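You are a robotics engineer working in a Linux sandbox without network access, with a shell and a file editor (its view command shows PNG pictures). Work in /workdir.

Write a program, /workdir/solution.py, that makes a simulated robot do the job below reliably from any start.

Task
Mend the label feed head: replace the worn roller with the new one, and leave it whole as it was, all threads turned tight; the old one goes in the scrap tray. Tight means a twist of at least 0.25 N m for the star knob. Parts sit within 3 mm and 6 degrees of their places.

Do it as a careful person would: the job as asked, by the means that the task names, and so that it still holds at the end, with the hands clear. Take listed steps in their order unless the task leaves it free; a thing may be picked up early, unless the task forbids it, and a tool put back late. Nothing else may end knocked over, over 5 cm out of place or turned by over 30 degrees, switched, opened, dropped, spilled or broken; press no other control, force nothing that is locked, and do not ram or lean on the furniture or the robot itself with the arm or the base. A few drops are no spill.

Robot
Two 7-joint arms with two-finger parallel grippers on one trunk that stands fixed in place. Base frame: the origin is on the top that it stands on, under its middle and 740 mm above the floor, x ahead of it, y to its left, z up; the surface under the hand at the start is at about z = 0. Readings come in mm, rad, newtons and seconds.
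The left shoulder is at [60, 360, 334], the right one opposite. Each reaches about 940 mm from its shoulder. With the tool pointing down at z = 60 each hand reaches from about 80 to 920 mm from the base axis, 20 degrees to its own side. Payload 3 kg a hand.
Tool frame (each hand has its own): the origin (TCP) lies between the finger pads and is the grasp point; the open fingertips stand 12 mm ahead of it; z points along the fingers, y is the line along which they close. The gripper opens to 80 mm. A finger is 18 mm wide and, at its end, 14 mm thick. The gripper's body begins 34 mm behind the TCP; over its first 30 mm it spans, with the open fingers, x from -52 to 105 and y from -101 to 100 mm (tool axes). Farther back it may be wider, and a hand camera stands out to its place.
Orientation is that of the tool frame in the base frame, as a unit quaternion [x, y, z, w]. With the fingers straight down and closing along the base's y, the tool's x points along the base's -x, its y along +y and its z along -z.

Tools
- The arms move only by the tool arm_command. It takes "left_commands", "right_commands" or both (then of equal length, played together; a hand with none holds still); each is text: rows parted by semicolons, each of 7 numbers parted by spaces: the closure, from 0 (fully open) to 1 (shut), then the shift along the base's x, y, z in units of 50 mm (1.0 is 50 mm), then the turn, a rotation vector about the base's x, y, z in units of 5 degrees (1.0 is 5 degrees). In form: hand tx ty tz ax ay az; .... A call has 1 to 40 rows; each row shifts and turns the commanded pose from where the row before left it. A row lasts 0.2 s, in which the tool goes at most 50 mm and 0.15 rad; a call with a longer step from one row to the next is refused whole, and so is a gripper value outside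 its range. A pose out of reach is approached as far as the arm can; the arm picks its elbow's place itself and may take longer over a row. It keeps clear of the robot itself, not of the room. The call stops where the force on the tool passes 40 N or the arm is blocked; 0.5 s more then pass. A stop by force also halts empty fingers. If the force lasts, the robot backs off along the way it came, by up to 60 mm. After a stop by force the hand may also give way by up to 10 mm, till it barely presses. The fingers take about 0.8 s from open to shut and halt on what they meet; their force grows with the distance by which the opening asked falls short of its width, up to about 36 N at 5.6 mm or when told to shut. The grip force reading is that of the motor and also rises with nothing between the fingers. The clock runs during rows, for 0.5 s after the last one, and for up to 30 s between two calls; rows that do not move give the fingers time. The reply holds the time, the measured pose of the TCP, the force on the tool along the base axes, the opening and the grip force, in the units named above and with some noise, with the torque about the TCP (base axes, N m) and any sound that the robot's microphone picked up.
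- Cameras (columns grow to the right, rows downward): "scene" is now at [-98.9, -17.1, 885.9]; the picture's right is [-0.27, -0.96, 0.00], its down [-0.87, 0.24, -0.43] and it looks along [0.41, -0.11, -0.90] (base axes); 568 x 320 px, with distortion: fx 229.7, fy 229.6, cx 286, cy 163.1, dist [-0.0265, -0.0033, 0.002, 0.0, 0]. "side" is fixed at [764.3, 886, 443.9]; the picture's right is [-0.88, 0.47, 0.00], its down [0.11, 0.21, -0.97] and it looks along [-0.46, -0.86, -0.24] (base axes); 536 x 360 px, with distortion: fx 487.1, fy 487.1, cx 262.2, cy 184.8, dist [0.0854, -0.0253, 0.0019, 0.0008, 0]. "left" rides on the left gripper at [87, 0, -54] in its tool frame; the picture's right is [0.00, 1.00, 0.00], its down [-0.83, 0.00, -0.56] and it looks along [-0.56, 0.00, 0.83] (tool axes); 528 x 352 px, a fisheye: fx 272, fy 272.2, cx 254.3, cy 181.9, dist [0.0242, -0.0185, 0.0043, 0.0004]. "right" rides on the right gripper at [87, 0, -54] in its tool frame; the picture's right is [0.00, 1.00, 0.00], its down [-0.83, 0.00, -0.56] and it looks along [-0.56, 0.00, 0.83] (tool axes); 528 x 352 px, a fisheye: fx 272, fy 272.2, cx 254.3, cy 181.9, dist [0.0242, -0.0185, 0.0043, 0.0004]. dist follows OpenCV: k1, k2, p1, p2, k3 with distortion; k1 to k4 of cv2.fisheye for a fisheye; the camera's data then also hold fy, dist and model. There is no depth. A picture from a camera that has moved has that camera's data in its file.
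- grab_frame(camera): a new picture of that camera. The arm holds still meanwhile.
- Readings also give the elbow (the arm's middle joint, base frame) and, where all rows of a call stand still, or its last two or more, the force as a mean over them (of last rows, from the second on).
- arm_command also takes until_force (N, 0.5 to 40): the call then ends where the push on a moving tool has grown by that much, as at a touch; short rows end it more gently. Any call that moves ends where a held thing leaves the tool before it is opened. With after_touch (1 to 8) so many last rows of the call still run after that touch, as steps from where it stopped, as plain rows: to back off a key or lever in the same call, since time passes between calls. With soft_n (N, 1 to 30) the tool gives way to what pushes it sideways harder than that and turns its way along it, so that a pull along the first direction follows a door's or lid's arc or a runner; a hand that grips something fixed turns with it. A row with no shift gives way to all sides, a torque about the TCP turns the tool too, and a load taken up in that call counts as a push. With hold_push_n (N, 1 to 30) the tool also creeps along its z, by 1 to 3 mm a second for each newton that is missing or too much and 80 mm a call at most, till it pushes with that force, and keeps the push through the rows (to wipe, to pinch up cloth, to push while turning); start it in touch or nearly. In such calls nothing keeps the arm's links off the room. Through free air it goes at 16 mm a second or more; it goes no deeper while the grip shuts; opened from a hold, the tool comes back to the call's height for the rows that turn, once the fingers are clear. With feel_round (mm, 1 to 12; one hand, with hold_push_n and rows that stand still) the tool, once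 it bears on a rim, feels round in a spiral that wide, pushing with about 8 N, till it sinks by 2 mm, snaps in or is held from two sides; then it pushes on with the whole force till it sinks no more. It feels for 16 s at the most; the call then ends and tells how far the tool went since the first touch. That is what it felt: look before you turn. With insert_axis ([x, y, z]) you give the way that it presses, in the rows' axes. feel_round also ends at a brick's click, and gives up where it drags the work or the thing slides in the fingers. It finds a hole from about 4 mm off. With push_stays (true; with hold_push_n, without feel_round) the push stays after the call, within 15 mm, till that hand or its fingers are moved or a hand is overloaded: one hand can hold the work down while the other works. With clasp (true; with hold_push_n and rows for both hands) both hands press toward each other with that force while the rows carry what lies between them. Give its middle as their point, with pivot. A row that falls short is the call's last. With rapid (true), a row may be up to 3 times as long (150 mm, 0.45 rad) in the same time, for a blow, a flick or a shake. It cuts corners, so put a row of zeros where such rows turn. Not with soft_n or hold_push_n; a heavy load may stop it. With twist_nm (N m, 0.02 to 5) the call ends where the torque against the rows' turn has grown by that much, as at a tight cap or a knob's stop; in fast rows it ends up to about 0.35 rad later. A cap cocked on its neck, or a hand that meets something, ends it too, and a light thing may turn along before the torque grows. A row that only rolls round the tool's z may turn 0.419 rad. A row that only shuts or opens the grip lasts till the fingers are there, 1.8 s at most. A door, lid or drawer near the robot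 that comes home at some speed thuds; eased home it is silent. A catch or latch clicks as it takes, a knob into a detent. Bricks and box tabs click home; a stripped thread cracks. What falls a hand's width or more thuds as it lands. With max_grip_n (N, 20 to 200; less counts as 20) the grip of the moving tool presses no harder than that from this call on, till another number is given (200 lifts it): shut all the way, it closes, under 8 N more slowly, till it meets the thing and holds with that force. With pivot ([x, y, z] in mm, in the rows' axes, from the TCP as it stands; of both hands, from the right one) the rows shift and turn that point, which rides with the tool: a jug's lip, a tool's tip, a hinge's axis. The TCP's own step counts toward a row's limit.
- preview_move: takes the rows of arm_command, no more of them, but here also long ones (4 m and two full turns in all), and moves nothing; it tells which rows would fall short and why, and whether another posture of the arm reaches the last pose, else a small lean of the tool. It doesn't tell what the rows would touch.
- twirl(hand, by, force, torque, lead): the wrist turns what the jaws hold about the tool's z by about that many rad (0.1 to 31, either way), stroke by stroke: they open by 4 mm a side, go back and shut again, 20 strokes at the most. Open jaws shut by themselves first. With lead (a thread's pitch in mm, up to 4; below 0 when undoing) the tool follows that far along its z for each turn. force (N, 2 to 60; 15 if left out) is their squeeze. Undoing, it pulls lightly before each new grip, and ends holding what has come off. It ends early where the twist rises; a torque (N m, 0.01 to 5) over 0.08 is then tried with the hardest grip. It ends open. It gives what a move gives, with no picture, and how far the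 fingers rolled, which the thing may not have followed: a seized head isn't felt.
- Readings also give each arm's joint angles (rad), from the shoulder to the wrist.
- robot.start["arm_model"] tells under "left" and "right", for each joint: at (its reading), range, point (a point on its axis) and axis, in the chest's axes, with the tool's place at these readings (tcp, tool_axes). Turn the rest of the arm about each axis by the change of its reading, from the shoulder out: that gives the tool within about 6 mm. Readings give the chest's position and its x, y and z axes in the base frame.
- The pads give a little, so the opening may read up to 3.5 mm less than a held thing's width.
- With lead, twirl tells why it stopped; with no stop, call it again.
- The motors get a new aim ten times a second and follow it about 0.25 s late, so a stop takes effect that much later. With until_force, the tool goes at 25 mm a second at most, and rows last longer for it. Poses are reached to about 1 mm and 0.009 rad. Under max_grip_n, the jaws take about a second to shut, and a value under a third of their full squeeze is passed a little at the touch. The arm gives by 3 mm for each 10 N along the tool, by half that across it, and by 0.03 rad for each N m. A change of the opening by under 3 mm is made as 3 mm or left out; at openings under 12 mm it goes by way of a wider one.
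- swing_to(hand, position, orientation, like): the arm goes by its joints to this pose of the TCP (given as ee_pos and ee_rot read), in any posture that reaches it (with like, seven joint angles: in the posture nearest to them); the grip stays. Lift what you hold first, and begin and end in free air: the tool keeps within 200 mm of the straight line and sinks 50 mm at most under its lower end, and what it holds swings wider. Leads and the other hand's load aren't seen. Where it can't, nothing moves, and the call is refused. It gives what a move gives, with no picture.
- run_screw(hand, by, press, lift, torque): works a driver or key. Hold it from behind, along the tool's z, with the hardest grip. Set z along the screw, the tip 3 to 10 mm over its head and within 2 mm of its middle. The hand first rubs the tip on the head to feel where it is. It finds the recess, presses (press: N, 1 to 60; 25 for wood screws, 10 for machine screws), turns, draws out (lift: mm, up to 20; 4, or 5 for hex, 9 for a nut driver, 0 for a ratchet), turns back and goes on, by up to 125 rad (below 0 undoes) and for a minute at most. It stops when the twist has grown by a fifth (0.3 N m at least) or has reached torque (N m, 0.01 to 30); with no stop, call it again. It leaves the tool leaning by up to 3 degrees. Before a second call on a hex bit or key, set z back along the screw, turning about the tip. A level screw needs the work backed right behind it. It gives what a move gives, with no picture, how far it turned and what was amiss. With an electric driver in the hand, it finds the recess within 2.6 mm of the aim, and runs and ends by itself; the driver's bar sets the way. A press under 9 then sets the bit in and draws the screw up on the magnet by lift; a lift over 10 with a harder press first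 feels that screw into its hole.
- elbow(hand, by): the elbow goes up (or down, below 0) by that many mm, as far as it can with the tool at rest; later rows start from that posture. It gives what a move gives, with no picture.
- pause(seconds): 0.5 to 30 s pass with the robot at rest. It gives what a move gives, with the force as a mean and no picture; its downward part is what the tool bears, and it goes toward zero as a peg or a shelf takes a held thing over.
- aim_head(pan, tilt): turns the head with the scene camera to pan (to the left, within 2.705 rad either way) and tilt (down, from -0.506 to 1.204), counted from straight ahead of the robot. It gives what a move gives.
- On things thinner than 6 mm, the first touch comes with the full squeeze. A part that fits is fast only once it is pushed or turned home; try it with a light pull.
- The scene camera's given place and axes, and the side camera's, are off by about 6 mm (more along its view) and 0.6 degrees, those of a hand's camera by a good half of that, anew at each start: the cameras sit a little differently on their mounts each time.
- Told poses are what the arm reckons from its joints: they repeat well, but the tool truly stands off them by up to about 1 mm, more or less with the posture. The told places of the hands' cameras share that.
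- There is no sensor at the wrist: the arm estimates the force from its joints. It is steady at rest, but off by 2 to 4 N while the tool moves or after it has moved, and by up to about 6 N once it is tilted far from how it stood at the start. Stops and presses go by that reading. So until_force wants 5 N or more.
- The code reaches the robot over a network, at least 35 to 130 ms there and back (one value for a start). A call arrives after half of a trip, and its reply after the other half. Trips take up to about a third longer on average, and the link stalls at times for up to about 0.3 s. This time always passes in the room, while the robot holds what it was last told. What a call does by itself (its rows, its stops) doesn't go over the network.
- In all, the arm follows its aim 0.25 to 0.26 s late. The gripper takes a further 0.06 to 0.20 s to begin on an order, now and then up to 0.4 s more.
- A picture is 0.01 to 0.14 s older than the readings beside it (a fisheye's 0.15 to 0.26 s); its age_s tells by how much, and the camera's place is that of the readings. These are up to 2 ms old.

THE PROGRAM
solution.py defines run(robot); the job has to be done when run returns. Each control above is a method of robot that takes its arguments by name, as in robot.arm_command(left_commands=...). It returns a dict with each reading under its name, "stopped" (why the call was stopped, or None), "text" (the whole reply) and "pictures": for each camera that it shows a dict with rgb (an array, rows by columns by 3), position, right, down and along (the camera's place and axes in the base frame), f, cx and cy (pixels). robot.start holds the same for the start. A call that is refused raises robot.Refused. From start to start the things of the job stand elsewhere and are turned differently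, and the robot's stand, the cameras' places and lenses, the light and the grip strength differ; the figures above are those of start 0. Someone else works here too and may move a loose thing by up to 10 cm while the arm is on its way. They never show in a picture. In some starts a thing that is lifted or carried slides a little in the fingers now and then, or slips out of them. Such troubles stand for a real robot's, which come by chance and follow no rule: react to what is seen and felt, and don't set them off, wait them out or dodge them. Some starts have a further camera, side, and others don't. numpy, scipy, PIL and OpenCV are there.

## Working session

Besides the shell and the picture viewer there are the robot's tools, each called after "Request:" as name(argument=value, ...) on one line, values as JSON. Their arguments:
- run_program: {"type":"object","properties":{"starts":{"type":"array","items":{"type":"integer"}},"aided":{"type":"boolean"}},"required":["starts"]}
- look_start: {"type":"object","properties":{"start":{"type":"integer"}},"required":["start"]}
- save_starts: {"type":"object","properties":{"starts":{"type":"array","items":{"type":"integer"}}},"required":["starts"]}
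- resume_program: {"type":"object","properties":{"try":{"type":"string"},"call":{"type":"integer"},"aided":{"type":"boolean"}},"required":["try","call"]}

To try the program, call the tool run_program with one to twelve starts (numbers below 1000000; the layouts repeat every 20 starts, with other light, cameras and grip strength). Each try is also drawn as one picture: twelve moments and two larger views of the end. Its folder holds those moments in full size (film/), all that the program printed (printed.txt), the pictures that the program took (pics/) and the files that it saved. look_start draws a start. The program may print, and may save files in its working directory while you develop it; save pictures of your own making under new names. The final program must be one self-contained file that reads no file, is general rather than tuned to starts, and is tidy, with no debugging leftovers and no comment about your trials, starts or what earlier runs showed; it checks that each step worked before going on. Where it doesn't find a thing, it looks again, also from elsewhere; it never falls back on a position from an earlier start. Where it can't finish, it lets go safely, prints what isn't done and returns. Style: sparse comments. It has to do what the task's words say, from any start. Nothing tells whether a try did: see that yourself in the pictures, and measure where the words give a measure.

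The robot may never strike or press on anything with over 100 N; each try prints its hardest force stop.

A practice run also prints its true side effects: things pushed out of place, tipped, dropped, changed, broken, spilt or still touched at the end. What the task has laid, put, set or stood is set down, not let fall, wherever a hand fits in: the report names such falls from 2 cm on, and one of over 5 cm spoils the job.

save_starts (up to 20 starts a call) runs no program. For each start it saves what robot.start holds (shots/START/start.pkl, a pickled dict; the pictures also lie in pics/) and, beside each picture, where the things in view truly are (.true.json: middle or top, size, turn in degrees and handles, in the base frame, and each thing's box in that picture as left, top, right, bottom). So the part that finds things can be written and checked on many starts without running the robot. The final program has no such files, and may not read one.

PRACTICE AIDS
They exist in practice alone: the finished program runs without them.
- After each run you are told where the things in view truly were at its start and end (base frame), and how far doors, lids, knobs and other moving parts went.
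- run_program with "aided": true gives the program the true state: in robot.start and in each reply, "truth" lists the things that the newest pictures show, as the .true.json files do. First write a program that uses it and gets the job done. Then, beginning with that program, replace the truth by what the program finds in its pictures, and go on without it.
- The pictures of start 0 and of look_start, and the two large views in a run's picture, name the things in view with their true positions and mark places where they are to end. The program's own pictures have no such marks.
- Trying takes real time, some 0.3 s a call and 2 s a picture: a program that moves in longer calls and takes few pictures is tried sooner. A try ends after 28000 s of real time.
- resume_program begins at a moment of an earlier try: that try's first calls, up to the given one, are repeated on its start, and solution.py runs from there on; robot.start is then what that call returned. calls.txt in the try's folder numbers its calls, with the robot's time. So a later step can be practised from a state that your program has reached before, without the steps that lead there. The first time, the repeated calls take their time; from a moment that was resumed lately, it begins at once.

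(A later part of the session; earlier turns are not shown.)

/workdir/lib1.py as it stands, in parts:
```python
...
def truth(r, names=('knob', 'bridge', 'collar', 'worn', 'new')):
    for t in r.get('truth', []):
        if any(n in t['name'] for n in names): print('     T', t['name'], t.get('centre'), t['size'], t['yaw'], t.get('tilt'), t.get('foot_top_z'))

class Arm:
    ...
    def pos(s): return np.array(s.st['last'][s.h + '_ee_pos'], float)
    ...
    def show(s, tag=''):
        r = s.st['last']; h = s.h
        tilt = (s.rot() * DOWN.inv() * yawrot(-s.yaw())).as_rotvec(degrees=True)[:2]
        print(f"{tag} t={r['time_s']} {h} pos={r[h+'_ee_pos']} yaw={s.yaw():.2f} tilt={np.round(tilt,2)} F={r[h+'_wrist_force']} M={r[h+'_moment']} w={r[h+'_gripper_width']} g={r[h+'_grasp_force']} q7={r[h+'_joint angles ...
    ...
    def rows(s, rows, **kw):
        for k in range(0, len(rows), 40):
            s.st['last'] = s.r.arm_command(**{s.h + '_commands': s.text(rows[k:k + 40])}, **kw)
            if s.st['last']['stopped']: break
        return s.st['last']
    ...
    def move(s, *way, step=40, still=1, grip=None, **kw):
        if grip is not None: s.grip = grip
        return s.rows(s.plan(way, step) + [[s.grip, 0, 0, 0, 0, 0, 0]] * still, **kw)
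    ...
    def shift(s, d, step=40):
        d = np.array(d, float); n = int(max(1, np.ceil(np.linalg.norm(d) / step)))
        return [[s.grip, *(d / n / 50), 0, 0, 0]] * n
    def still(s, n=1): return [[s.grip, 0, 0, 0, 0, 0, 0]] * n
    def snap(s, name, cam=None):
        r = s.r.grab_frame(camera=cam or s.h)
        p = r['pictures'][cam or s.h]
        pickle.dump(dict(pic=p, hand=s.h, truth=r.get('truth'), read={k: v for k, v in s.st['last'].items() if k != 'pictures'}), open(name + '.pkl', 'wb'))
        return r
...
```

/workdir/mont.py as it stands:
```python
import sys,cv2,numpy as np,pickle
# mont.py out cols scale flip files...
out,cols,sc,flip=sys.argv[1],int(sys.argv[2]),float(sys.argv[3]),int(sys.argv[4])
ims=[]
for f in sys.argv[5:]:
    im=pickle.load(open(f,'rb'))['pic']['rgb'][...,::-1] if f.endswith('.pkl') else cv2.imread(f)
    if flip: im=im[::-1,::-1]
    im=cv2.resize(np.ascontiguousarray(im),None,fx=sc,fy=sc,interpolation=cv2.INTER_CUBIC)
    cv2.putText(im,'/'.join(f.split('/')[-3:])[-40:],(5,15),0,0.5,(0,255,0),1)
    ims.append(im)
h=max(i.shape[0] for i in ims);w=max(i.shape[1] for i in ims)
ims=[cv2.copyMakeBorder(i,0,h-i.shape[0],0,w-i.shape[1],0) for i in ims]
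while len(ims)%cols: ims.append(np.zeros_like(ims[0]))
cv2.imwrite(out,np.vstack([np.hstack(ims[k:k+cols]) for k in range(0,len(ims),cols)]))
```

Request:
run_program(starts=[1,4,7,15], aided=true)

```text
start 1: the program ran to its end; ended at 34 s after 31 calls; force stops 0; side effects: none; picture: runs/006_start1/film.png
truly, at the start (base frame, mm): drive roller middle [255.0, -180.0, 63.0], turned -90.0 degrees; new roller middle [218.0, -14.0, 28.0], turned 167.0 degrees; brass collar middle [255.0, -217.0, 91.0], turned -90.0 degrees; blue bridge middle [255.0, -200.0, 102.0], turned -90.0 degrees; star knob middle [255.0, -122.0, 117.0], turned -90.0 degrees; star knob middle [255.0, -278.0, 117.0], turned -90.0 degrees; worn roller middle [255.0, -217.0, 57.0], turned -90.0 degrees; scrap tray top [300.0, -470.0, 4.0], turned -90.0 degrees; leaflet middle [568.0, -270.0, 133.0], turned -101.0 degrees; parts rest middle [370.0, 70.0, 8.0], turned -90.0 degrees; scrap tray middle [300.0, -470.0, 19.0], turned -90.0 degrees
truly, at the end (base frame, mm): drive roller middle [255.0, -180.0, 63.0], turned -90.0 degrees; new roller middle [218.0, -14.0, 28.0], turned 167.0 degrees; brass collar middle [255.0, -217.0, 91.0], turned -90.0 degrees; blue bridge middle [255.0, -200.0, 102.0], turned -90.0 degrees; star knob middle [255.0, -122.0, 117.0], turned -90.0 degrees; star knob middle [255.0, -278.0, 117.0], turned -90.0 degrees; worn roller middle [255.0, -217.0, 57.0], turned -90.0 degrees; scrap tray top [300.0, -470.0, 4.0], turned -90.0 degrees; parts rest middle [370.0, 70.0, 8.0], turned -90.0 degrees; scrap tray middle [300.0, -470.0, 19.0], turned -90.0 degrees; leaflet middle [568.0, -270.0, 133.0], turned -101.0 degrees
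xt', 'left hand would fall short', 'truth', 'pictures']
left [ 330. -470.] 873 left hand would fall short: row 1, 2 (row 1: the arm is stretched; short by 82.0 mm and 0.14 rad; no clear posture reaches the last pose from here) 
left [ 330. -430.] 835 left hand would fall short: row 1, 2 (row 1: the arm is stretched; short by 41.0 mm and 0.07 rad; no clear posture reaches the last pose from here) 
left [ 330. -510.] 911 left hand would fall short: row 1, 2 (row 1: the arm is stretched; short by 124.0 mm and 0.227 rad; no clear posture reaches the last pose from here) 
left [ 280. -425.] 815 left hand would fall short: row 1, 2 (row 1: the arm is stretched; short by 20.0 mm and 0.035 rad; no clear posture reaches the last pose from here; it does with the tool turned by [-0.506, -0.14, 0.0] rad about the base axes) 
right [ 300. -470.] 264 every row is in reach ['stopped', 'text', 'every row is in reach', 'truth', 'pictures']
right [ 330. -470.] 292 every row is in reach 
right [ 330. -430.] 279 every row is in reach 
right [ 330. -510.] 309 every row is in reach 
right [ 280. -425.] 229 right hand would fall short: row 2 (row 2: the arm would meet the robot's body; short by 182.0 mm and 0.0 rad; another posture of the arm reaches the last pose) 
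 t=16.8 left pos=[255.4, -200.4, 200.2] yaw=0.00 tilt=[0. 0.] F=[0.0, 0.7, 0.3] M=[0.02, 0.12, -0.01] w=80.1 g=0.0 q7=1.478 []
 t=18.8 left pos=[255.9, -201.1, 199.8] yaw=-89.84 tilt=[-0.16 -0.16] F=[-0.9, 0.7, 0.1] M=[0.02, -0.15, -0.12] w=80.1 g=0.0 q7=0.047 []
 t=20.8 left pos=[255.8, -200.8, 200.1] yaw=-179.77 tilt=[-0.23 -0.23] F=[-0.2, -0.6, -1.1] M=[0.25, 0.19, -0.12] w=80.1 g=0.0 q7=-1.372 []
 t=22.6 left pos=[255.7, -200.8, 200.3] yaw=-229.80 tilt=[-0.2  -0.16] F=[0.6, 0.4, 0.0] M=[0.12, 0.04, 0.02] w=80.1 g=0.0 q7=-2.18 []
 t=25.2 left pos=[255.7, -200.4, 200.7] yaw=-89.84 tilt=[0.16 0.  ] F=[0.0, 0.1, -0.4] M=[0.12, 0.31, -0.12] w=80.1 g=0.1 q7=0.049 []
 t=26.8 left pos=[255.3, -122.2, 158.9] yaw=-90.00 tilt=[-0.32  0.  ] F=[1.1, -1.0, 1.1] M=[0.25, 0.25, 0.09] w=80.1 g=0.1 q7=0.01 []
 t=28.9 left pos=[254.2, -278.3, 160.0] yaw=-90.00 tilt=[0.16 0.  ] F=[-0.3, -0.3, 0.4] M=[0.23, 0.15, -0.01] w=80.1 g=0.2 q7=0.099 []
 t=31.8 left pos=[218.4, -14.5, 200.2] yaw=-90.00 tilt=[ 0.   -0.16] F=[-0.4, -0.4, -1.0] M=[0.25, -0.03, 0.07] w=80.1 g=0.1 q7=0.031 []
 t=33.5 left pos=[217.8, -13.7, 140.1] yaw=-90.00 tilt=[ 0.   -0.16] F=[0.1, -0.6, 1.1] M=[0.21, 0.2, 0.01] w=80.1 g=0.0 q7=-0.073 []
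real 53.77503323554993

start 4: the program ran to its end; ended at 30 s after 31 calls; force stops 0; side effects: none; picture: runs/006_start4/film.png
truly, at the start (base frame, mm): drive roller middle [255.0, 120.0, 63.0], turned -90.0 degrees; new roller middle [156.0, 190.0, 28.0], turned 155.0 degrees; brass collar middle [255.0, 83.0, 91.0], turned -90.0 degrees; blue bridge middle [255.0, 100.0, 102.0], turned -90.0 degrees; star knob middle [255.0, 178.0, 117.0], turned -90.0 degrees; star knob middle [255.0, 22.0, 117.0], turned -90.0 degrees; worn roller middle [255.0, 83.0, 57.0], turned -90.0 degrees; scrap tray top [300.0, -170.0, 4.0], turned -90.0 degrees; leaflet middle [574.0, 61.0, 133.0], turned -79.0 degrees; parts rest middle [370.0, 370.0, 8.0], turned -90.0 degrees; scrap tray middle [300.0, -170.0, 19.0], turned -90.0 degrees
truly, at the end (base frame, mm): drive roller middle [255.0, 120.0, 63.0], turned -90.0 degrees; new roller middle [156.0, 190.0, 28.0], turned 155.0 degrees; brass collar middle [255.0, 83.0, 91.0], turned -90.0 degrees; blue bridge middle [255.0, 100.0, 102.0], turned -90.0 degrees; star knob middle [255.0, 178.0, 117.0], turned -90.0 degrees; star knob middle [255.0, 22.0, 117.0], turned -90.0 degrees; worn roller middle [255.0, 83.0, 57.0], turned -90.0 degrees; scrap tray top [300.0, -170.0, 4.0], turned -90.0 degrees; parts rest middle [370.0, 370.0, 8.0], turned -90.0 degrees; scrap tray middle [300.0, -170.0, 19.0], turned -90.0 degrees; leaflet middle [574.0, 61.0, 133.0], turned -79.0 degrees
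park t=3.2 left pos=[330.2, 639.7, 380.4] yaw=0.00 tilt=[-0.11  0.  ] F=[0.1, 1.5, 1.2] M=[-0.21, 0.02, -0.08] w=80.1 g=0.0 q7=-0.548 []
park t=7.2 right pos=[330.7, -640.0, 380.0] yaw=0.00 tilt=[0.11 0.  ] F=[-0.9, 0.4, 0.0] M=[0.01, 0.05, 0.0] w=80.1 g=0.1 q7=-0.459 []
right [ 300. -170.] 306 every row is in reach ['stopped', 'text', 'every row is in reach', 'truth', 'pictures']
right [ 330. -170.] 330 every row is in reach 
right [ 330. -130.] 355 every row is in reach 
right [ 330. -210.] 309 every row is in reach 
right [ 280. -125.] 322 every row is in reach 
left [ 300. -170.] 582 every row is in reach ['stopped', 'text', 'every row is in reach', 'truth', 'pictures']
left [ 330. -170.] 595 every row is in reach 
left [ 330. -130.] 559 every row is in reach 
left [ 330. -210.] 631 every row is in reach 
left [ 280. -125.] 533 every row is in reach 
 t=14.9 right pos=[254.1, 99.3, 199.8] yaw=0.00 tilt=[0. 0.] F=[-2.2, -0.6, -0.6] M=[0.07, -0.11, 0.03] w=80.1 g=0.1 q7=1.26 []
 t=16.8 right pos=[254.5, 99.7, 199.5] yaw=90.08 tilt=[-0.    0.16] F=[0.0, 2.2, -0.9] M=[-0.28, 0.07, 0.03] w=80.1 g=0.1 q7=-0.248 []
 t=18.6 right pos=[254.9, 99.7, 200.3] yaw=180.11 tilt=[ 0.23 -0.34] F=[-1.9, 1.4, 0.5] M=[-0.11, -0.04, 0.01] w=80.1 g=0.1 q7=-1.553 []
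 t=20.3 right pos=[254.7, 99.3, 200.1] yaw=229.90 tilt=[-0. -0.] F=[-0.7, 0.8, 1.2] M=[0.07, 0.03, -0.01] w=80.1 g=0.1 q7=-2.281 []
 t=22.7 right pos=[255.1, 99.8, 200.3] yaw=89.92 tilt=[-0.24 -0.08] F=[0.6, 0.8, 0.1] M=[-0.04, 0.14, -0.06] w=80.1 g=0.0 q7=-0.241 []
 t=24.3 right pos=[254.6, 178.0, 159.4] yaw=90.00 tilt=[ 0.32 -0.16] F=[-2.4, 0.4, -0.5] M=[0.08, -0.16, 0.04] w=80.1 g=0.0 q7=0.03 []
 t=26.4 right pos=[255.3, 22.1, 160.0] yaw=90.00 tilt=[0.   0.16] F=[-1.0, 1.7, -1.0] M=[-0.13, -0.1, -0.05] w=80.1 g=0.0 q7=-0.641 []
 t=28.8 right pos=[155.6, 189.9, 199.3] yaw=90.00 tilt=[0.   0.16] F=[-1.4, 0.5, -0.5] M=[0.03, -0.06, 0.07] w=80.1 g=0.0 q7=0.152 []
 t=30.3 right pos=[156.0, 190.1, 140.3] yaw=90.00 tilt=[0.   0.16] F=[-1.4, -0.9, 0.4] M=[0.05, -0.11, 0.14] w=80.1 g=0.1 q7=0.237 []
real 43.38247847557068

start 7: the program ran to its end; ended at 33 s after 31 calls; force stops 0; side effects: none; picture: runs/006_start7/film.png
truly, at the start (base frame, mm): drive roller middle [305.0, 70.0, 63.0], turned -90.0 degrees; new roller middle [213.0, 274.0, 28.0], turned 16.0 degrees; blue bridge middle [305.0, 50.0, 102.0], turned -90.0 degrees; star knob middle [305.0, 128.0, 117.0], turned -90.0 degrees; star knob middle [305.0, -28.0, 117.0], turned -90.0 degrees; worn roller middle [305.0, 33.0, 57.0], turned -90.0 degrees; scrap tray top [350.0, -220.0, 4.0], turned -90.0 degrees; leaflet middle [552.0, -77.0, 133.0], turned -92.0 degrees; scrap tray middle [350.0, -220.0, 19.0], turned -90.0 degrees; parts rest middle [420.0, 320.0, 8.0], turned -90.0 degrees
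truly, at the end (base frame, mm): drive roller middle [305.0, 70.0, 63.0], turned -90.0 degrees; new roller middle [213.0, 274.0, 28.0], turned 16.0 degrees; blue bridge middle [305.0, 50.0, 102.0], turned -90.0 degrees; star knob middle [305.0, 128.0, 117.0], turned -90.0 degrees; star knob middle [305.0, -28.0, 117.0], turned -90.0 degrees; worn roller middle [305.0, 33.0, 57.0], turned -90.0 degrees; scrap tray top [350.0, -220.0, 4.0], turned -90.0 degrees; parts rest middle [420.0, 320.0, 8.0], turned -90.0 degrees
park t=3.7 left pos=[329.5, 640.0, 380.1] yaw=0.00 tilt=[0. 0.] F=[-0.9, -2.0, -0.1] M=[0.18, -0.08, 0.0] w=80.0 g=0.2 q7=-0.571 []
park t=7.9 right pos=[330.3, -640.5, 380.4] yaw=0.00 tilt=[0. 0.] F=[1.8, 0.4, -0.2] M=[0.1, 0.17, 0.04] w=80.0 g=0.2 q7=-0.513 []
right [ 350. -220.] 322 every row is in reach ['stopped', 'text', 'every row is in reach', 'truth', 'pictures']
right [ 380. -220.] 349 every row is in reach 
right [ 380. -180.] 367 every row is in reach 
right [ 380. -260.] 335 every row is in reach 
right [ 330. -175.] 327 every row is in reach 
left [ 350. -220.] 648 every row is in reach ['stopped', 'text', 'every row is in reach', 'truth', 'pictures']
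left [ 380. -220.] 662 every row is in reach 
left [ 380. -180.] 628 every row is in reach 
left [ 380. -260.] 698 every row is in reach 
left [ 330. -175.] 599 every row is in reach 
 t=16.3 right pos=[305.3, 51.1, 200.0] yaw=0.00 tilt=[0. 0.] F=[0.4, -0.3, 1.0] M=[0.1, 0.02, 0.07] w=80.0 g=0.0 q7=1.031 []
 t=18.3 right pos=[305.6, 51.1, 199.8] yaw=90.00 tilt=[-0.08  0.24] F=[0.4, -0.2, 1.3] M=[0.04, 0.19, 0.13] w=80.0 g=0.1 q7=-0.541 []
 t=20.4 right pos=[305.5, 51.2, 199.9] yaw=180.00 tilt=[0.   0.23] F=[0.5, -0.7, 1.1] M=[0.2, 0.13, -0.04] w=80.0 g=0.1 q7=-2.114 []
 t=22.2 right pos=[305.1, 50.6, 199.7] yaw=230.05 tilt=[-0.05  0.1 ] F=[0.3, -0.4, -0.9] M=[0.05, 0.14, -0.05] w=80.0 g=0.1 q7=-2.988 []
 t=24.8 right pos=[305.2, 51.0, 200.0] yaw=89.92 tilt=[ 0.16 -0.  ] F=[0.5, 0.6, 0.1] M=[0.01, 0.06, 0.13] w=80.0 g=0.1 q7=-0.541 []
 t=26.4 right pos=[305.0, 127.9, 160.2] yaw=90.32 tilt=[-0.16 -0.  ] F=[1.4, -0.5, -0.5] M=[0.05, 0.13, 0.03] w=80.0 g=0.0 q7=-0.227 []
 t=28.4 right pos=[305.1, -28.1, 160.5] yaw=89.84 tilt=[-0.   -0.16] F=[1.6, -1.1, -0.7] M=[0.34, 0.24, -0.01] w=80.0 g=0.1 q7=-0.738 []
 t=31.1 right pos=[225.8, 243.6, 199.3] yaw=89.84 tilt=[-0.08 -0.08] F=[-0.2, -0.8, 0.5] M=[0.12, 0.08, -0.05] w=80.0 g=0.0 q7=0.016 ['right hand out of reach, approached as far as the arm can: row 10 (row 10: the arm would meet the other arm; short by 33.0 mm and 0.0 rad)']
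 t=33.1 right pos=[213.3, 273.9, 140.8] yaw=90.16 tilt=[-0.    0.16] F=[0.8, 0.4, 0.5] M=[-0.04, 0.01, -0.03] w=80.0 g=0.1 q7=0.133 []
real 45.66110324859619

start 15: the program ran to its end; ended at 33 s after 31 calls; force stops 0; side effects: none; picture: runs/006_start15/film.png
truly, at the start (base frame, mm): drive roller middle [305.0, -230.0, 63.0], turned -90.0 degrees; new roller middle [238.0, 76.0, 28.0], turned 16.0 degrees; brass collar middle [305.0, -267.0, 91.0], turned -90.0 degrees; blue bridge middle [305.0, -250.0, 102.0], turned -90.0 degrees; star knob middle [305.0, -172.0, 117.0], turned -90.0 degrees; star knob middle [305.0, -328.0, 117.0], turned -90.0 degrees; worn roller middle [305.0, -267.0, 57.0], turned -90.0 degrees; scrap tray top [350.0, -520.0, 4.0], turned -90.0 degrees; leaflet middle [670.0, -201.0, 133.0], turned -91.0 degrees; scrap tray middle [350.0, -520.0, 19.0], turned -90.0 degrees; parts rest middle [420.0, 20.0, 8.0], turned -90.0 degrees
truly, at the end (base frame, mm): drive roller middle [305.0, -230.0, 63.0], turned -90.0 degrees; new roller middle [238.0, 76.0, 28.0], turned 16.0 degrees; blue bridge middle [305.0, -250.0, 102.0], turned -90.0 degrees; star knob middle [305.0, -172.0, 117.0], turned -90.0 degrees; star knob middle [305.0, -328.0, 117.0], turned -90.0 degrees; worn roller middle [305.0, -267.0, 57.0], turned -90.0 degrees; scrap tray top [350.0, -520.0, 4.0], turned -90.0 degrees; parts rest middle [420.0, 20.0, 8.0], turned -90.0 degrees; scrap tray middle [350.0, -520.0, 19.0], turned -90.0 degrees
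.1 q7=-0.672 []
left [ 350. -520.] 927 left hand would fall short: row 1, 2 (row 1: the arm is stretched; short by 141.0 mm and 0.244 rad; no clear posture reaches the last pose from here) ['stopped', 'text', 'left hand would fall short', 'truth', 'pictures']
left [ 380. -520.] 936 left hand would fall short: row 1, 2 (row 1: the arm is stretched; short by 152.0 mm and 0.262 rad; no clear posture reaches the last pose from here) 
left [ 380. -480.] 899 left hand would fall short: row 1, 2 (row 1: the arm is stretched; short by 111.0 mm and 0.192 rad; no clear posture reaches the last pose from here) 
left [ 380. -560.] 974 left hand would fall short: row 1, 2 (row 1: the arm is stretched; short by 193.0 mm and 0.332 rad; no clear posture reaches the last pose from here) 
left [ 330. -475.] 878 left hand would fall short: row 1, 2 (row 1: the arm is stretched; short by 87.0 mm and 0.157 rad; no clear posture reaches the last pose from here) 
right [ 350. -520.] 331 every row is in reach ['stopped', 'text', 'every row is in reach', 'truth', 'pictures']
right [ 380. -520.] 358 every row is in reach 
right [ 380. -480.] 342 every row is in reach 
right [ 380. -560.] 377 every row is in reach 
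right [ 330. -475.] 293 every row is in reach 
 t=16.5 left pos=[305.0, -251.4, 199.9] yaw=-0.11 tilt=[-0.   -0.11] F=[-0.7, 0.3, 0.0] M=[0.05, -0.13, -0.19] w=80.1 g=0.1 q7=1.401 []
 t=18.4 left pos=[305.6, -250.9, 200.5] yaw=-89.84 tilt=[-0.08 -0.08] F=[0.0, -0.2, -0.7] M=[0.18, -0.17, -0.12] w=80.1 g=0.2 q7=-0.047 []
 t=20.3 left pos=[305.4, -251.0, 200.2] yaw=-180.00 tilt=[ 0.34 -0.23] F=[-0.6, 0.6, -0.5] M=[-0.03, -0.13, 0.08] w=80.1 g=0.0 q7=-1.501 []
 t=22.0 left pos=[305.5, -250.8, 200.5] yaw=-230.05 tilt=[0.15 0.06] F=[0.1, 0.8, 0.4] M=[-0.16, -0.05, -0.06] w=80.1 g=0.0 q7=-2.32 []
 t=24.5 left pos=[305.5, -251.7, 200.5] yaw=-89.84 tilt=[0. 0.] F=[-0.7, 0.2, 0.2] M=[0.04, -0.01, 0.05] w=80.1 g=0.0 q7=-0.056 []
 t=26.1 left pos=[305.0, -171.3, 159.6] yaw=-89.92 tilt=[0. 0.] F=[-1.0, 0.6, -1.6] M=[0.15, -0.07, -0.08] w=80.1 g=0.1 q7=-0.068 []
 t=28.0 left pos=[304.8, -327.6, 159.8] yaw=-89.92 tilt=[0. 0.] F=[-1.0, -1.0, -0.9] M=[0.1, -0.16, -0.1] w=80.1 g=0.1 q7=-0.042 []
 t=31.5 left pos=[238.8, 75.3, 200.5] yaw=-90.49 tilt=[-0.08  0.08] F=[0.3, -1.7, -0.4] M=[0.32, -0.02, -0.19] w=80.1 g=0.1 q7=-1.005 []
 t=33.0 left pos=[238.0, 76.0, 139.9] yaw=-89.84 tilt=[ 0.24 -0.08] F=[-0.5, -0.4, -0.3] M=[-0.06, -0.17, 0.08] w=80.1 g=0.0 q7=-0.956 []
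real 59.24945259094238
```

```bash
cd /workdir; ls runs; for d in runs/*start{1,4,7,15}; do echo $d; cat $d/printed.txt | cut -c1-330; done
```

```text
002_start0
003_start0
004_start0
005_start0
006_start1
006_start15
006_start4
006_start7
runs/006_start1
park t=5.1 left pos=[329.8, 639.7, 380.2] yaw=0.00 tilt=[-0.11  0.  ] F=[-0.4, -1.5, 0.9] M=[0.42, 0.02, 0.02] w=80.1 g=0.1 q7=-0.405 []
park t=7.3 right pos=[329.7, -640.6, 380.0] yaw=0.11 tilt=[0.11 0.  ] F=[0.3, 1.3, 0.7] M=[0.11, 0.26, -0.09] w=80.1 g=0.0 q7=-0.552 []
left [ 300. -470.] 864 left hand would fall short: row 1, 2 (row 1: the arm is stretched; short by 73.0 mm and 0.14 rad; no clear posture reaches the last pose from here) ['stopped', 'text', 'left hand would fall short', 'truth', 'pictures']
left [ 330. -470.] 873 left hand would fall short: row 1, 2 (row 1: the arm is stretched; short by 82.0 mm and 0.14 rad; no clear posture reaches the last pose from here) 
left [ 330. -430.] 835 left hand would fall short: row 1, 2 (row 1: the arm is stretched; short by 41.0 mm and 0.07 rad; no clear posture reaches the last pose from here) 
left [ 330. -510.] 911 left hand would fall short: row 1, 2 (row 1: the arm is stretched; short by 124.0 mm and 0.227 rad; no clear posture reaches the last pose from here) 
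left [ 280. -425.] 815 left hand would fall short: row 1, 2 (row 1: the arm is stretched; short by 20.0 mm and 0.035 rad; no clear posture reaches the last pose from here; it does with the tool turned by [-0.506, -0.14, 0.0] rad about the base axes) 
right [ 300. -470.] 264 every row is in reach ['stopped', 'text', 'every row is in reach', 'truth', 'pictures']
right [ 330. -470.] 292 every row is in reach 
right [ 330. -430.] 279 every row is in reach 
right [ 330. -510.] 309 every row is in reach 
right [ 280. -425.] 229 right hand would fall short: row 2 (row 2: the arm would meet the robot's body; short by 182.0 mm and 0.0 rad; another posture of the arm reaches the last pose) 
 t=16.8 left pos=[255.4, -200.4, 200.2] yaw=0.00 tilt=[0. 0.] F=[0.0, 0.7, 0.3] M=[0.02, 0.12, -0.01] w=80.1 g=0.0 q7=1.478 []
 t=18.8 left pos=[255.9, -201.1, 199.8] yaw=-89.84 tilt=[-0.16 -0.16] F=[-0.9, 0.7, 0.1] M=[0.02, -0.15, -0.12] w=80.1 g=0.0 q7=0.047 []
 t=20.8 left pos=[255.8, -200.8, 200.1] yaw=-179.77 tilt=[-0.23 -0.23] F=[-0.2, -0.6, -1.1] M=[0.25, 0.19, -0.12] w=80.1 g=0.0 q7=-1.372 []
 t=22.6 left pos=[255.7, -200.8, 200.3] yaw=-229.80 tilt=[-0.2  -0.16] F=[0.6, 0.4, 0.0] M=[0.12, 0.04, 0.02] w=80.1 g=0.0 q7=-2.18 []
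 t=25.2 left pos=[255.7, -200.4, 200.7] yaw=-89.84 tilt=[0.16 0.  ] F=[0.0, 0.1, -0.4] M=[0.12, 0.31, -0.12] w=80.1 g=0.1 q7=0.049 []
 t=26.8 left pos=[255.3, -122.2, 158.9] yaw=-90.00 tilt=[-0.32  0.  ] F=[1.1, -1.0, 1.1] M=[0.25, 0.25, 0.09] w=80.1 g=0.1 q7=0.01 []
 t=28.9 left pos=[254.2, -278.3, 160.0] yaw=-90.00 tilt=[0.16 0.  ] F=[-0.3, -0.3, 0.4] M=[0.23, 0.15, -0.01] w=80.1 g=0.2 q7=0.099 []
 t=31.8 left pos=[218.4, -14.5, 200.2] yaw=-90.00 tilt=[ 0.   -0.16] F=[-0.4, -0.4, -1.0] M=[0.25, -0.03, 0.07] w=80.1 g=0.1 q7=0.031 []
 t=33.5 left pos=[217.8, -13.7, 140.1] yaw=-90.00 tilt=[ 0.   -0.16] F=[0.1, -0.6, 1.1] M=[0.21, 0.2, 0.01] w=80.1 g=0.0 q7=-0.073 []
real 53.77503323554993
runs/006_start4
park t=3.2 left pos=[330.2, 639.7, 380.4] yaw=0.00 tilt=[-0.11  0.  ] F=[0.1, 1.5, 1.2] M=[-0.21, 0.02, -0.08] w=80.1 g=0.0 q7=-0.548 []
park t=7.2 right pos=[330.7, -640.0, 380.0] yaw=0.00 tilt=[0.11 0.  ] F=[-0.9, 0.4, 0.0] M=[0.01, 0.05, 0.0] w=80.1 g=0.1 q7=-0.459 []
right [ 300. -170.] 306 every row is in reach ['stopped', 'text', 'every row is in reach', 'truth', 'pictures']
right [ 330. -170.] 330 every row is in reach 
right [ 330. -130.] 355 every row is in reach 
right [ 330. -210.] 309 every row is in reach 
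right [ 280. -125.] 322 every row is in reach 
left [ 300. -170.] 582 every row is in reach ['stopped', 'text', 'every row is in reach', 'truth', 'pictures']
left [ 330. -170.] 595 every row is in reach 
left [ 330. -130.] 559 every row is in reach 
left [ 330. -210.] 631 every row is in reach 
left [ 280. -125.] 533 every row is in reach 
 t=14.9 right pos=[254.1, 99.3, 199.8] yaw=0.00 tilt=[0. 0.] F=[-2.2, -0.6, -0.6] M=[0.07, -0.11, 0.03] w=80.1 g=0.1 q7=1.26 []
 t=16.8 right pos=[254.5, 99.7, 199.5] yaw=90.08 tilt=[-0.    0.16] F=[0.0, 2.2, -0.9] M=[-0.28, 0.07, 0.03] w=80.1 g=0.1 q7=-0.248 []
 t=18.6 right pos=[254.9, 99.7, 200.3] yaw=180.11 tilt=[ 0.23 -0.34] F=[-1.9, 1.4, 0.5] M=[-0.11, -0.04, 0.01] w=80.1 g=0.1 q7=-1.553 []
 t=20.3 right pos=[254.7, 99.3, 200.1] yaw=229.90 tilt=[-0. -0.] F=[-0.7, 0.8, 1.2] M=[0.07, 0.03, -0.01] w=80.1 g=0.1 q7=-2.281 []
 t=22.7 right pos=[255.1, 99.8, 200.3] yaw=89.92 tilt=[-0.24 -0.08] F=[0.6, 0.8, 0.1] M=[-0.04, 0.14, -0.06] w=80.1 g=0.0 q7=-0.241 []
 t=24.3 right pos=[254.6, 178.0, 159.4] yaw=90.00 tilt=[ 0.32 -0.16] F=[-2.4, 0.4, -0.5] M=[0.08, -0.16, 0.04] w=80.1 g=0.0 q7=0.03 []
 t=26.4 right pos=[255.3, 22.1, 160.0] yaw=90.00 tilt=[0.   0.16] F=[-1.0, 1.7, -1.0] M=[-0.13, -0.1, -0.05] w=80.1 g=0.0 q7=-0.641 []
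 t=28.8 right pos=[155.6, 189.9, 199.3] yaw=90.00 tilt=[0.   0.16] F=[-1.4, 0.5, -0.5] M=[0.03, -0.06, 0.07] w=80.1 g=0.0 q7=0.152 []
 t=30.3 right pos=[156.0, 190.1, 140.3] yaw=90.00 tilt=[0.   0.16] F=[-1.4, -0.9, 0.4] M=[0.05, -0.11, 0.14] w=80.1 g=0.1 q7=0.237 []
real 43.38247847557068
runs/006_start7
park t=3.7 left pos=[329.5, 640.0, 380.1] yaw=0.00 tilt=[0. 0.] F=[-0.9, -2.0, -0.1] M=[0.18, -0.08, 0.0] w=80.0 g=0.2 q7=-0.571 []
park t=7.9 right pos=[330.3, -640.5, 380.4] yaw=0.00 tilt=[0. 0.] F=[1.8, 0.4, -0.2] M=[0.1, 0.17, 0.04] w=80.0 g=0.2 q7=-0.513 []
right [ 350. -220.] 322 every row is in reach ['stopped', 'text', 'every row is in reach', 'truth', 'pictures']
right [ 380. -220.] 349 every row is in reach 
right [ 380. -180.] 367 every row is in reach 
right [ 380. -260.] 335 every row is in reach 
right [ 330. -175.] 327 every row is in reach 
left [ 350. -220.] 648 every row is in reach ['stopped', 'text', 'every row is in reach', 'truth', 'pictures']
left [ 380. -220.] 662 every row is in reach 
left [ 380. -180.] 628 every row is in reach 
left [ 380. -260.] 698 every row is in reach 
left [ 330. -175.] 599 every row is in reach 
 t=16.3 right pos=[305.3, 51.1, 200.0] yaw=0.00 tilt=[0. 0.] F=[0.4, -0.3, 1.0] M=[0.1, 0.02, 0.07] w=80.0 g=0.0 q7=1.031 []
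 t=18.3 right pos=[305.6, 51.1, 199.8] yaw=90.00 tilt=[-0.08  0.24] F=[0.4, -0.2, 1.3] M=[0.04, 0.19, 0.13] w=80.0 g=0.1 q7=-0.541 []
 t=20.4 right pos=[305.5, 51.2, 199.9] yaw=180.00 tilt=[0.   0.23] F=[0.5, -0.7, 1.1] M=[0.2, 0.13, -0.04] w=80.0 g=0.1 q7=-2.114 []
 t=22.2 right pos=[305.1, 50.6, 199.7] yaw=230.05 tilt=[-0.05  0.1 ] F=[0.3, -0.4, -0.9] M=[0.05, 0.14, -0.05] w=80.0 g=0.1 q7=-2.988 []
 t=24.8 right pos=[305.2, 51.0, 200.0] yaw=89.92 tilt=[ 0.16 -0.  ] F=[0.5, 0.6, 0.1] M=[0.01, 0.06, 0.13] w=80.0 g=0.1 q7=-0.541 []
 t=26.4 right pos=[305.0, 127.9, 160.2] yaw=90.32 tilt=[-0.16 -0.  ] F=[1.4, -0.5, -0.5] M=[0.05, 0.13, 0.03] w=80.0 g=0.0 q7=-0.227 []
 t=28.4 right pos=[305.1, -28.1, 160.5] yaw=89.84 tilt=[-0.   -0.16] F=[1.6, -1.1, -0.7] M=[0.34, 0.24, -0.01] w=80.0 g=0.1 q7=-0.738 []
 t=31.1 right pos=[225.8, 243.6, 199.3] yaw=89.84 tilt=[-0.08 -0.08] F=[-0.2, -0.8, 0.5] M=[0.12, 0.08, -0.05] w=80.0 g=0.0 q7=0.016 ['right hand out of reach, approached as far as the arm can: row 10 (row 10: the arm would meet the other arm; short by 33.0 mm and 0.0 rad)']
 t=33.1 right pos=[213.3, 273.9, 140.8] yaw=90.16 tilt=[-0.    0.16] F=[0.8, 0.4, 0.5] M=[-0.04, 0.01, -0.03] w=80.0 g=0.1 q7=0.133 []
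real 45.66110324859619
runs/006_start15
park t=5.4 left pos=[330.8, 639.2, 380.1] yaw=0.00 tilt=[0. 0.] F=[0.5, -0.6, -0.1] M=[-0.03, -0.08, -0.1] w=80.1 g=0.2 q7=-0.379 []
park t=7.6 right pos=[329.6, -640.1, 379.7] yaw=0.00 tilt=[0. 0.] F=[1.2, 0.4, -0.7] M=[0.16, -0.03, -0.06] w=80.1 g=0.1 q7=-0.672 []
left [ 350. -520.] 927 left hand would fall short: row 1, 2 (row 1: the arm is stretched; short by 141.0 mm and 0.244 rad; no clear posture reaches the last pose from here) ['stopped', 'text', 'left hand would fall short', 'truth', 'pictures']
left [ 380. -520.] 936 left hand would fall short: row 1, 2 (row 1: the arm is stretched; short by 152.0 mm and 0.262 rad; no clear posture reaches the last pose from here) 
left [ 380. -480.] 899 left hand would fall short: row 1, 2 (row 1: the arm is stretched; short by 111.0 mm and 0.192 rad; no clear posture reaches the last pose from here) 
left [ 380. -560.] 974 left hand would fall short: row 1, 2 (row 1: the arm is stretched; short by 193.0 mm and 0.332 rad; no clear posture reaches the last pose from here) 
left [ 330. -475.] 878 left hand would fall short: row 1, 2 (row 1: the arm is stretched; short by 87.0 mm and 0.157 rad; no clear posture reaches the last pose from here) 
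right [ 350. -520.] 331 every row is in reach ['stopped', 'text', 'every row is in reach', 'truth', 'pictures']
right [ 380. -520.] 358 every row is in reach 
right [ 380. -480.] 342 every row is in reach 
right [ 380. -560.] 377 every row is in reach 
right [ 330. -475.] 293 every row is in reach 
 t=16.5 left pos=[305.0, -251.4, 199.9] yaw=-0.11 tilt=[-0.   -0.11] F=[-0.7, 0.3, 0.0] M=[0.05, -0.13, -0.19] w=80.1 g=0.1 q7=1.401 []
 t=18.4 left pos=[305.6, -250.9, 200.5] yaw=-89.84 tilt=[-0.08 -0.08] F=[0.0, -0.2, -0.7] M=[0.18, -0.17, -0.12] w=80.1 g=0.2 q7=-0.047 []
 t=20.3 left pos=[305.4, -251.0, 200.2] yaw=-180.00 tilt=[ 0.34 -0.23] F=[-0.6, 0.6, -0.5] M=[-0.03, -0.13, 0.08] w=80.1 g=0.0 q7=-1.501 []
 t=22.0 left pos=[305.5, -250.8, 200.5] yaw=-230.05 tilt=[0.15 0.06] F=[0.1, 0.8, 0.4] M=[-0.16, -0.05, -0.06] w=80.1 g=0.0 q7=-2.32 []
 t=24.5 left pos=[305.5, -251.7, 200.5] yaw=-89.84 tilt=[0. 0.] F=[-0.7, 0.2, 0.2] M=[0.04, -0.01, 0.05] w=80.1 g=0.0 q7=-0.056 []
 t=26.1 left pos=[305.0, -171.3, 159.6] yaw=-89.92 tilt=[0. 0.] F=[-1.0, 0.6, -1.6] M=[0.15, -0.07, -0.08] w=80.1 g=0.1 q7=-0.068 []
 t=28.0 left pos=[304.8, -327.6, 159.8] yaw=-89.92 tilt=[0. 0.] F=[-1.0, -1.0, -0.9] M=[0.1, -0.16, -0.1] w=80.1 g=0.1 q7=-0.042 []
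 t=31.5 left pos=[238.8, 75.3, 200.5] yaw=-90.49 tilt=[-0.08  0.08] F=[0.3, -1.7, -0.4] M=[0.32, -0.02, -0.19] w=80.1 g=0.1 q7=-1.005 []
 t=33.0 left pos=[238.0, 76.0, 139.9] yaw=-89.84 tilt=[ 0.24 -0.08] F=[-0.5, -0.4, -0.3] M=[-0.06, -0.17, 0.08] w=80.1 g=0.0 q7=-0.956 []
real 59.24945259094238
```

```bash
cd /workdir; python3 mont.py tmp/c.png 4 0.9 0 runs/006_start1/{cal0,cal1,cal2,cal3,knob0,knob1,new0,new1}.pkl runs/006_start4/{cal0,cal1,cal2,cal3,knob0,knob1,new0,new1}.pkl; python3 mont.py tmp/a.png 2 1.5 0 runs/006_start{1,4,7,15}/scene0.pkl
```

```text
(no output)
```

View /workdir/tmp/c.png

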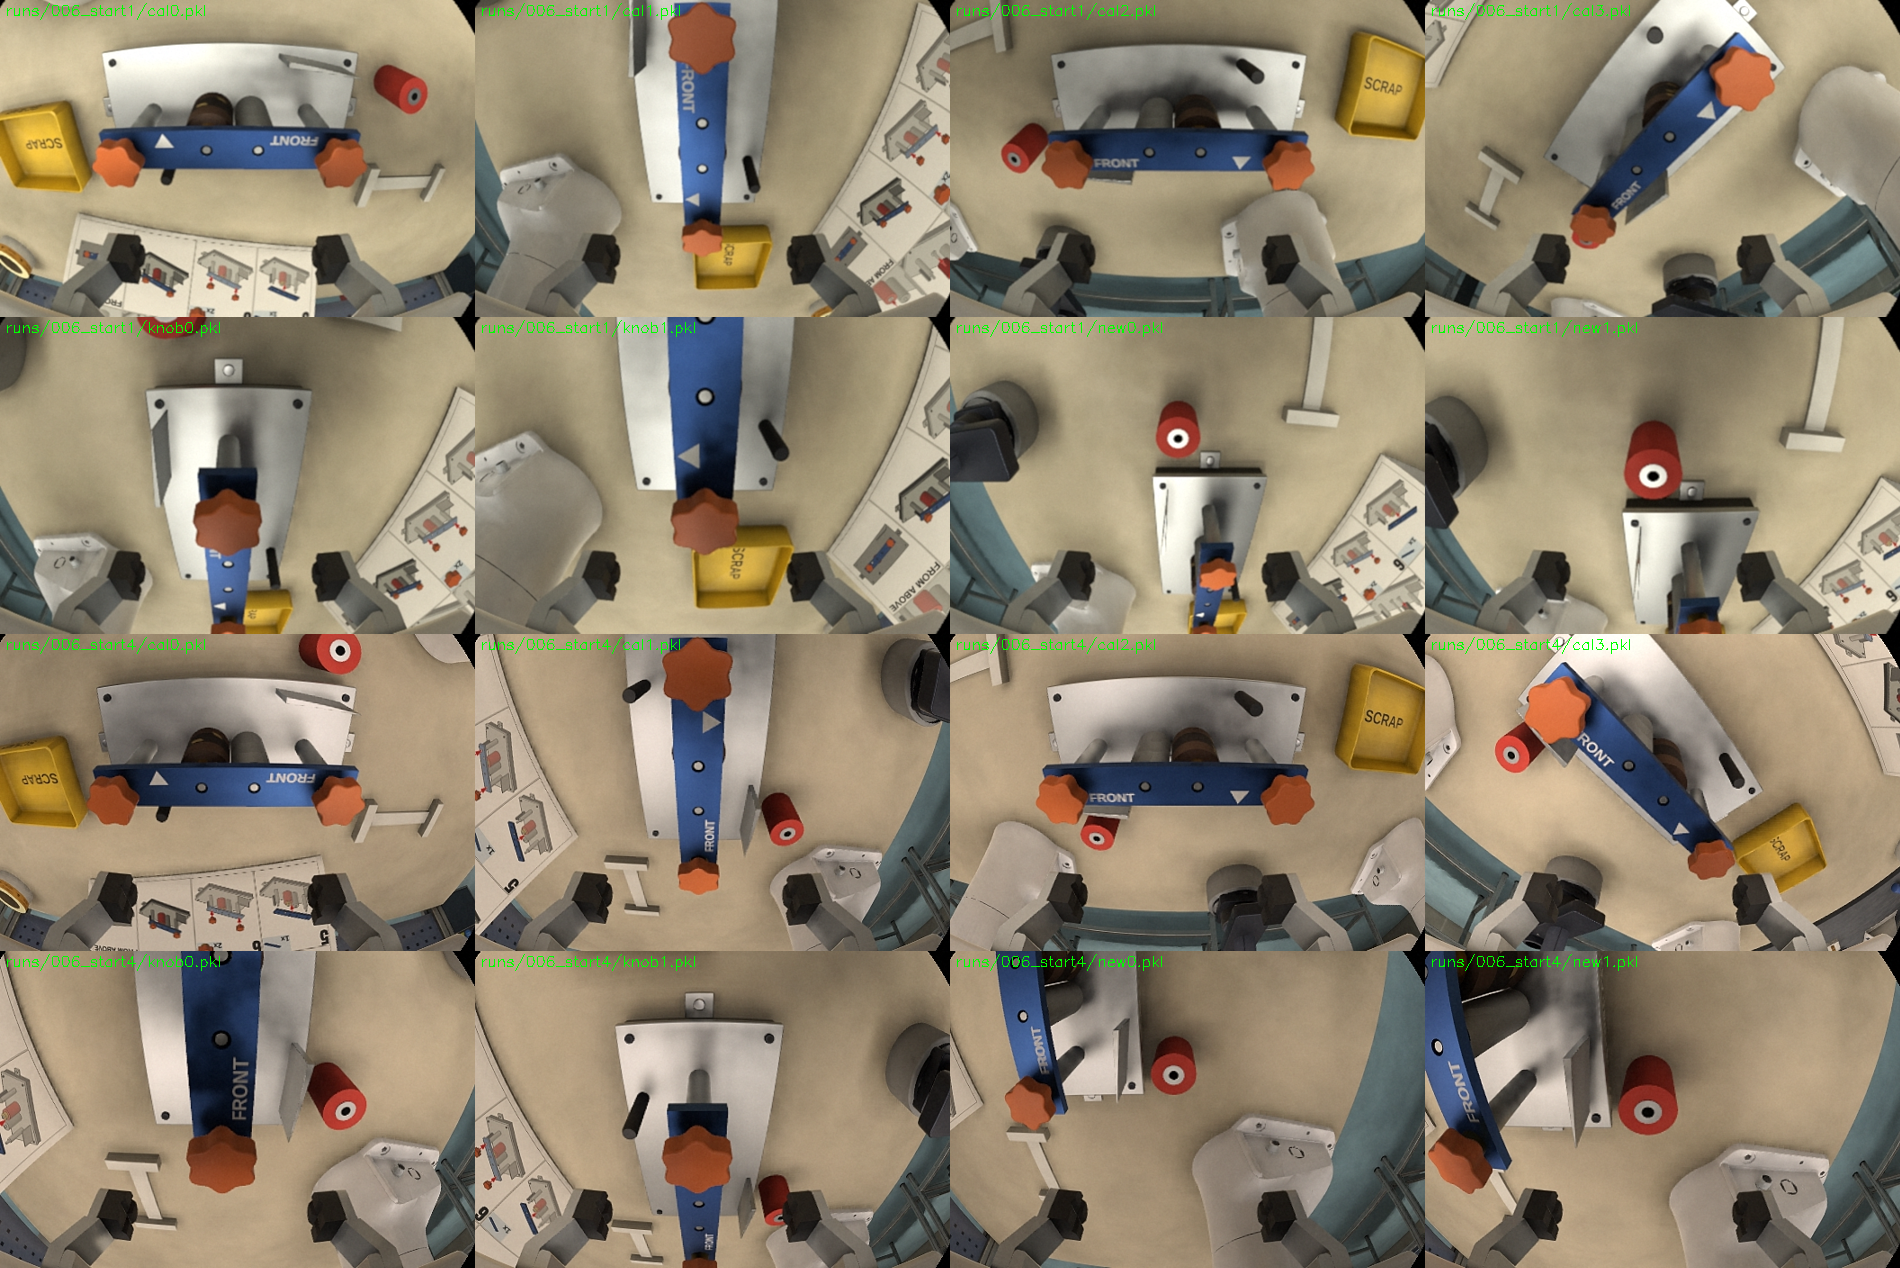

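View /workdir/tmp/a.png

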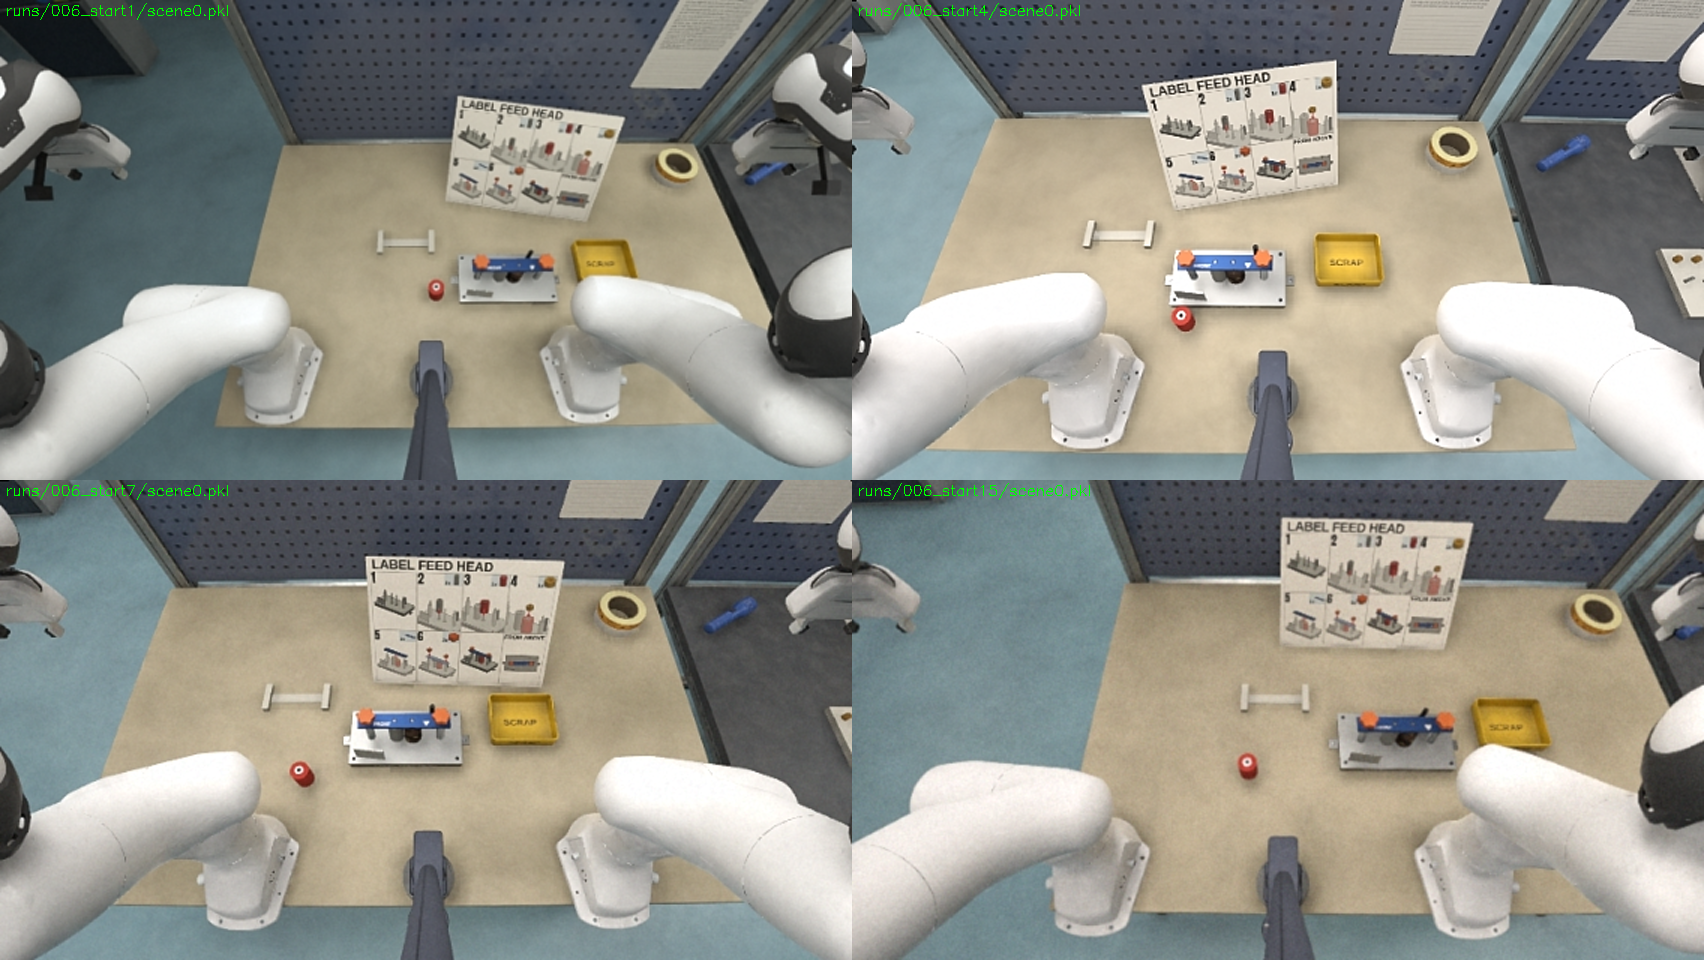

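```bash
cd /workdir; cat lib1.py > solution.py; cat >> solution.py <<'EOF'

def run(robot):
    t0 = time.time()
    st = {'last': robot.start}
    st['last'] = robot.pause(seconds=0.5)
    L, R = Arm(robot, 'left', st), Arm(robot, 'right', st)
    L.grip = 1
    def obs(n, names=('knob',)):
        truth(L.snap('h_' + n), names)
    def go(p, yaw, **kw):
        L.move((p, yaw), **kw); L.move((p, yaw), still=2)
    def down(dz, f=6, step=3):
        L.rows(L.shift([0, 0, -dz], step) + L.still(), until_force=f); L.show('down')
    def grip(g):
        L.grip = g; L.rows(L.still(3)); L.show('grip')
    def up(z, step=40):
        L.rows(L.shift([0, 0, z - L.pos()[2]], step) + L.still(2))
    R.move(([330, -640, 380], 0))
    up(175, 10)
    go([400, 330, 175], -60); go([400, 330, 30], -60); down(20); grip(0.3); up(70); obs('k_bench'); up(175)
    go([255, -100, 175], -90); obs('bridge_on', ()); go([255, -100, 109], -90); grip(1); obs('b1', ('bridge',))
    up(135, 5); obs('b2', ('bridge',))
    up(175); go([370, 170, 175], -90); go([370, 170, 36], -90); down(20); grip(0.3); obs('b4', ('bridge',))
    up(100); obs('b5', ()); up(175)
    go([255, -117, 150], -65); obs('c0', ()); go([255, -117, 98.5], -65); obs('c1', ()); grip(1); obs('c2', ('collar',))
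    up(125, 5); obs('c3', ('collar',)); up(175)
    go([500, 300, 175], -65); go([500, 300, 25], -65); down(20); grip(0.3); obs('c4', ('collar',))
    up(60); obs('c5', ()); up(175)
    go([255, -117, 160], -65, grip=0.2); go([255, -117, 77], -65); obs('w0', ()); grip(1); obs('w1', ('worn',))
    up(165, 6); L.show(); obs('w2', ('worn',))
    go([300, -345, 170], -65); go([300, -345, 65], -65); down(20); grip(0.2); obs('w3', ('worn',)); up(175)
    go([255, -117, 175], -90); obs('bare0', ()); go([255, -117, 150], -65); obs('bare1', ()); go([255, -100, 175], 0); obs('bare2', ())
    go([256, 91, 175], -65); go([256, 91, 100], -65); obs('n0', ()); go([256, 91, 48], -65); obs('n1', ()); grip(1); obs('n2', ('new',))
    up(175); go([255, -117, 175], -65); obs('n3', ('new',))
    for dx in (3, 2, 1.2, 0.6, 0):
        go([255 + dx, -117, 157], -65); L.show('dx %s' % dx); down(16, 8, 2); obs('n4_%s' % dx, ('new',)); up(160, 5)
    go([255, -117, 157], -65); down(90, 10, 4); obs('n5', ('new',)); grip(0.2); obs('n6', ('new',)); up(175)
    go([500, 300, 175], -65); go([500, 300, 14], -65); grip(1); up(175); go([255, -117, 175], -65)
    for dx in (2, 1.2, 0.6):
        go([255 + dx, -117, 122], -65); L.show('dx %s' % dx); down(12, 8, 2); obs('c6_%s' % dx, ('collar',)); up(125, 5)
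    go([255, -117, 122], -65); down(30, 8, 3); grip(0.3); obs('c7', ('collar',)); up(175)
    go([370, 170, 175], -90); go([370, 170, 27], -90); grip(1); up(175); go([255, -100, 175], -90)
    for dx, da in ((2, 0), (1.2, 0), (0.6, 0), (0, 1.0)):
        go([255, -100 + dx, 133], -90 + da); L.show('dx %s' % dx); obs('b6_%s' % dx, ('bridge',)); down(28, 8, 2); obs('b7_%s' % dx, ('bridge',)); up(135, 5)
    go([255, -100, 133], -90); down(30, 10, 2); grip(0.3); obs('b8', ('bridge',)); up(175); obs('b9', ())
    print('real', time.time() - t0)
EOF
```

```text
(no output)
```

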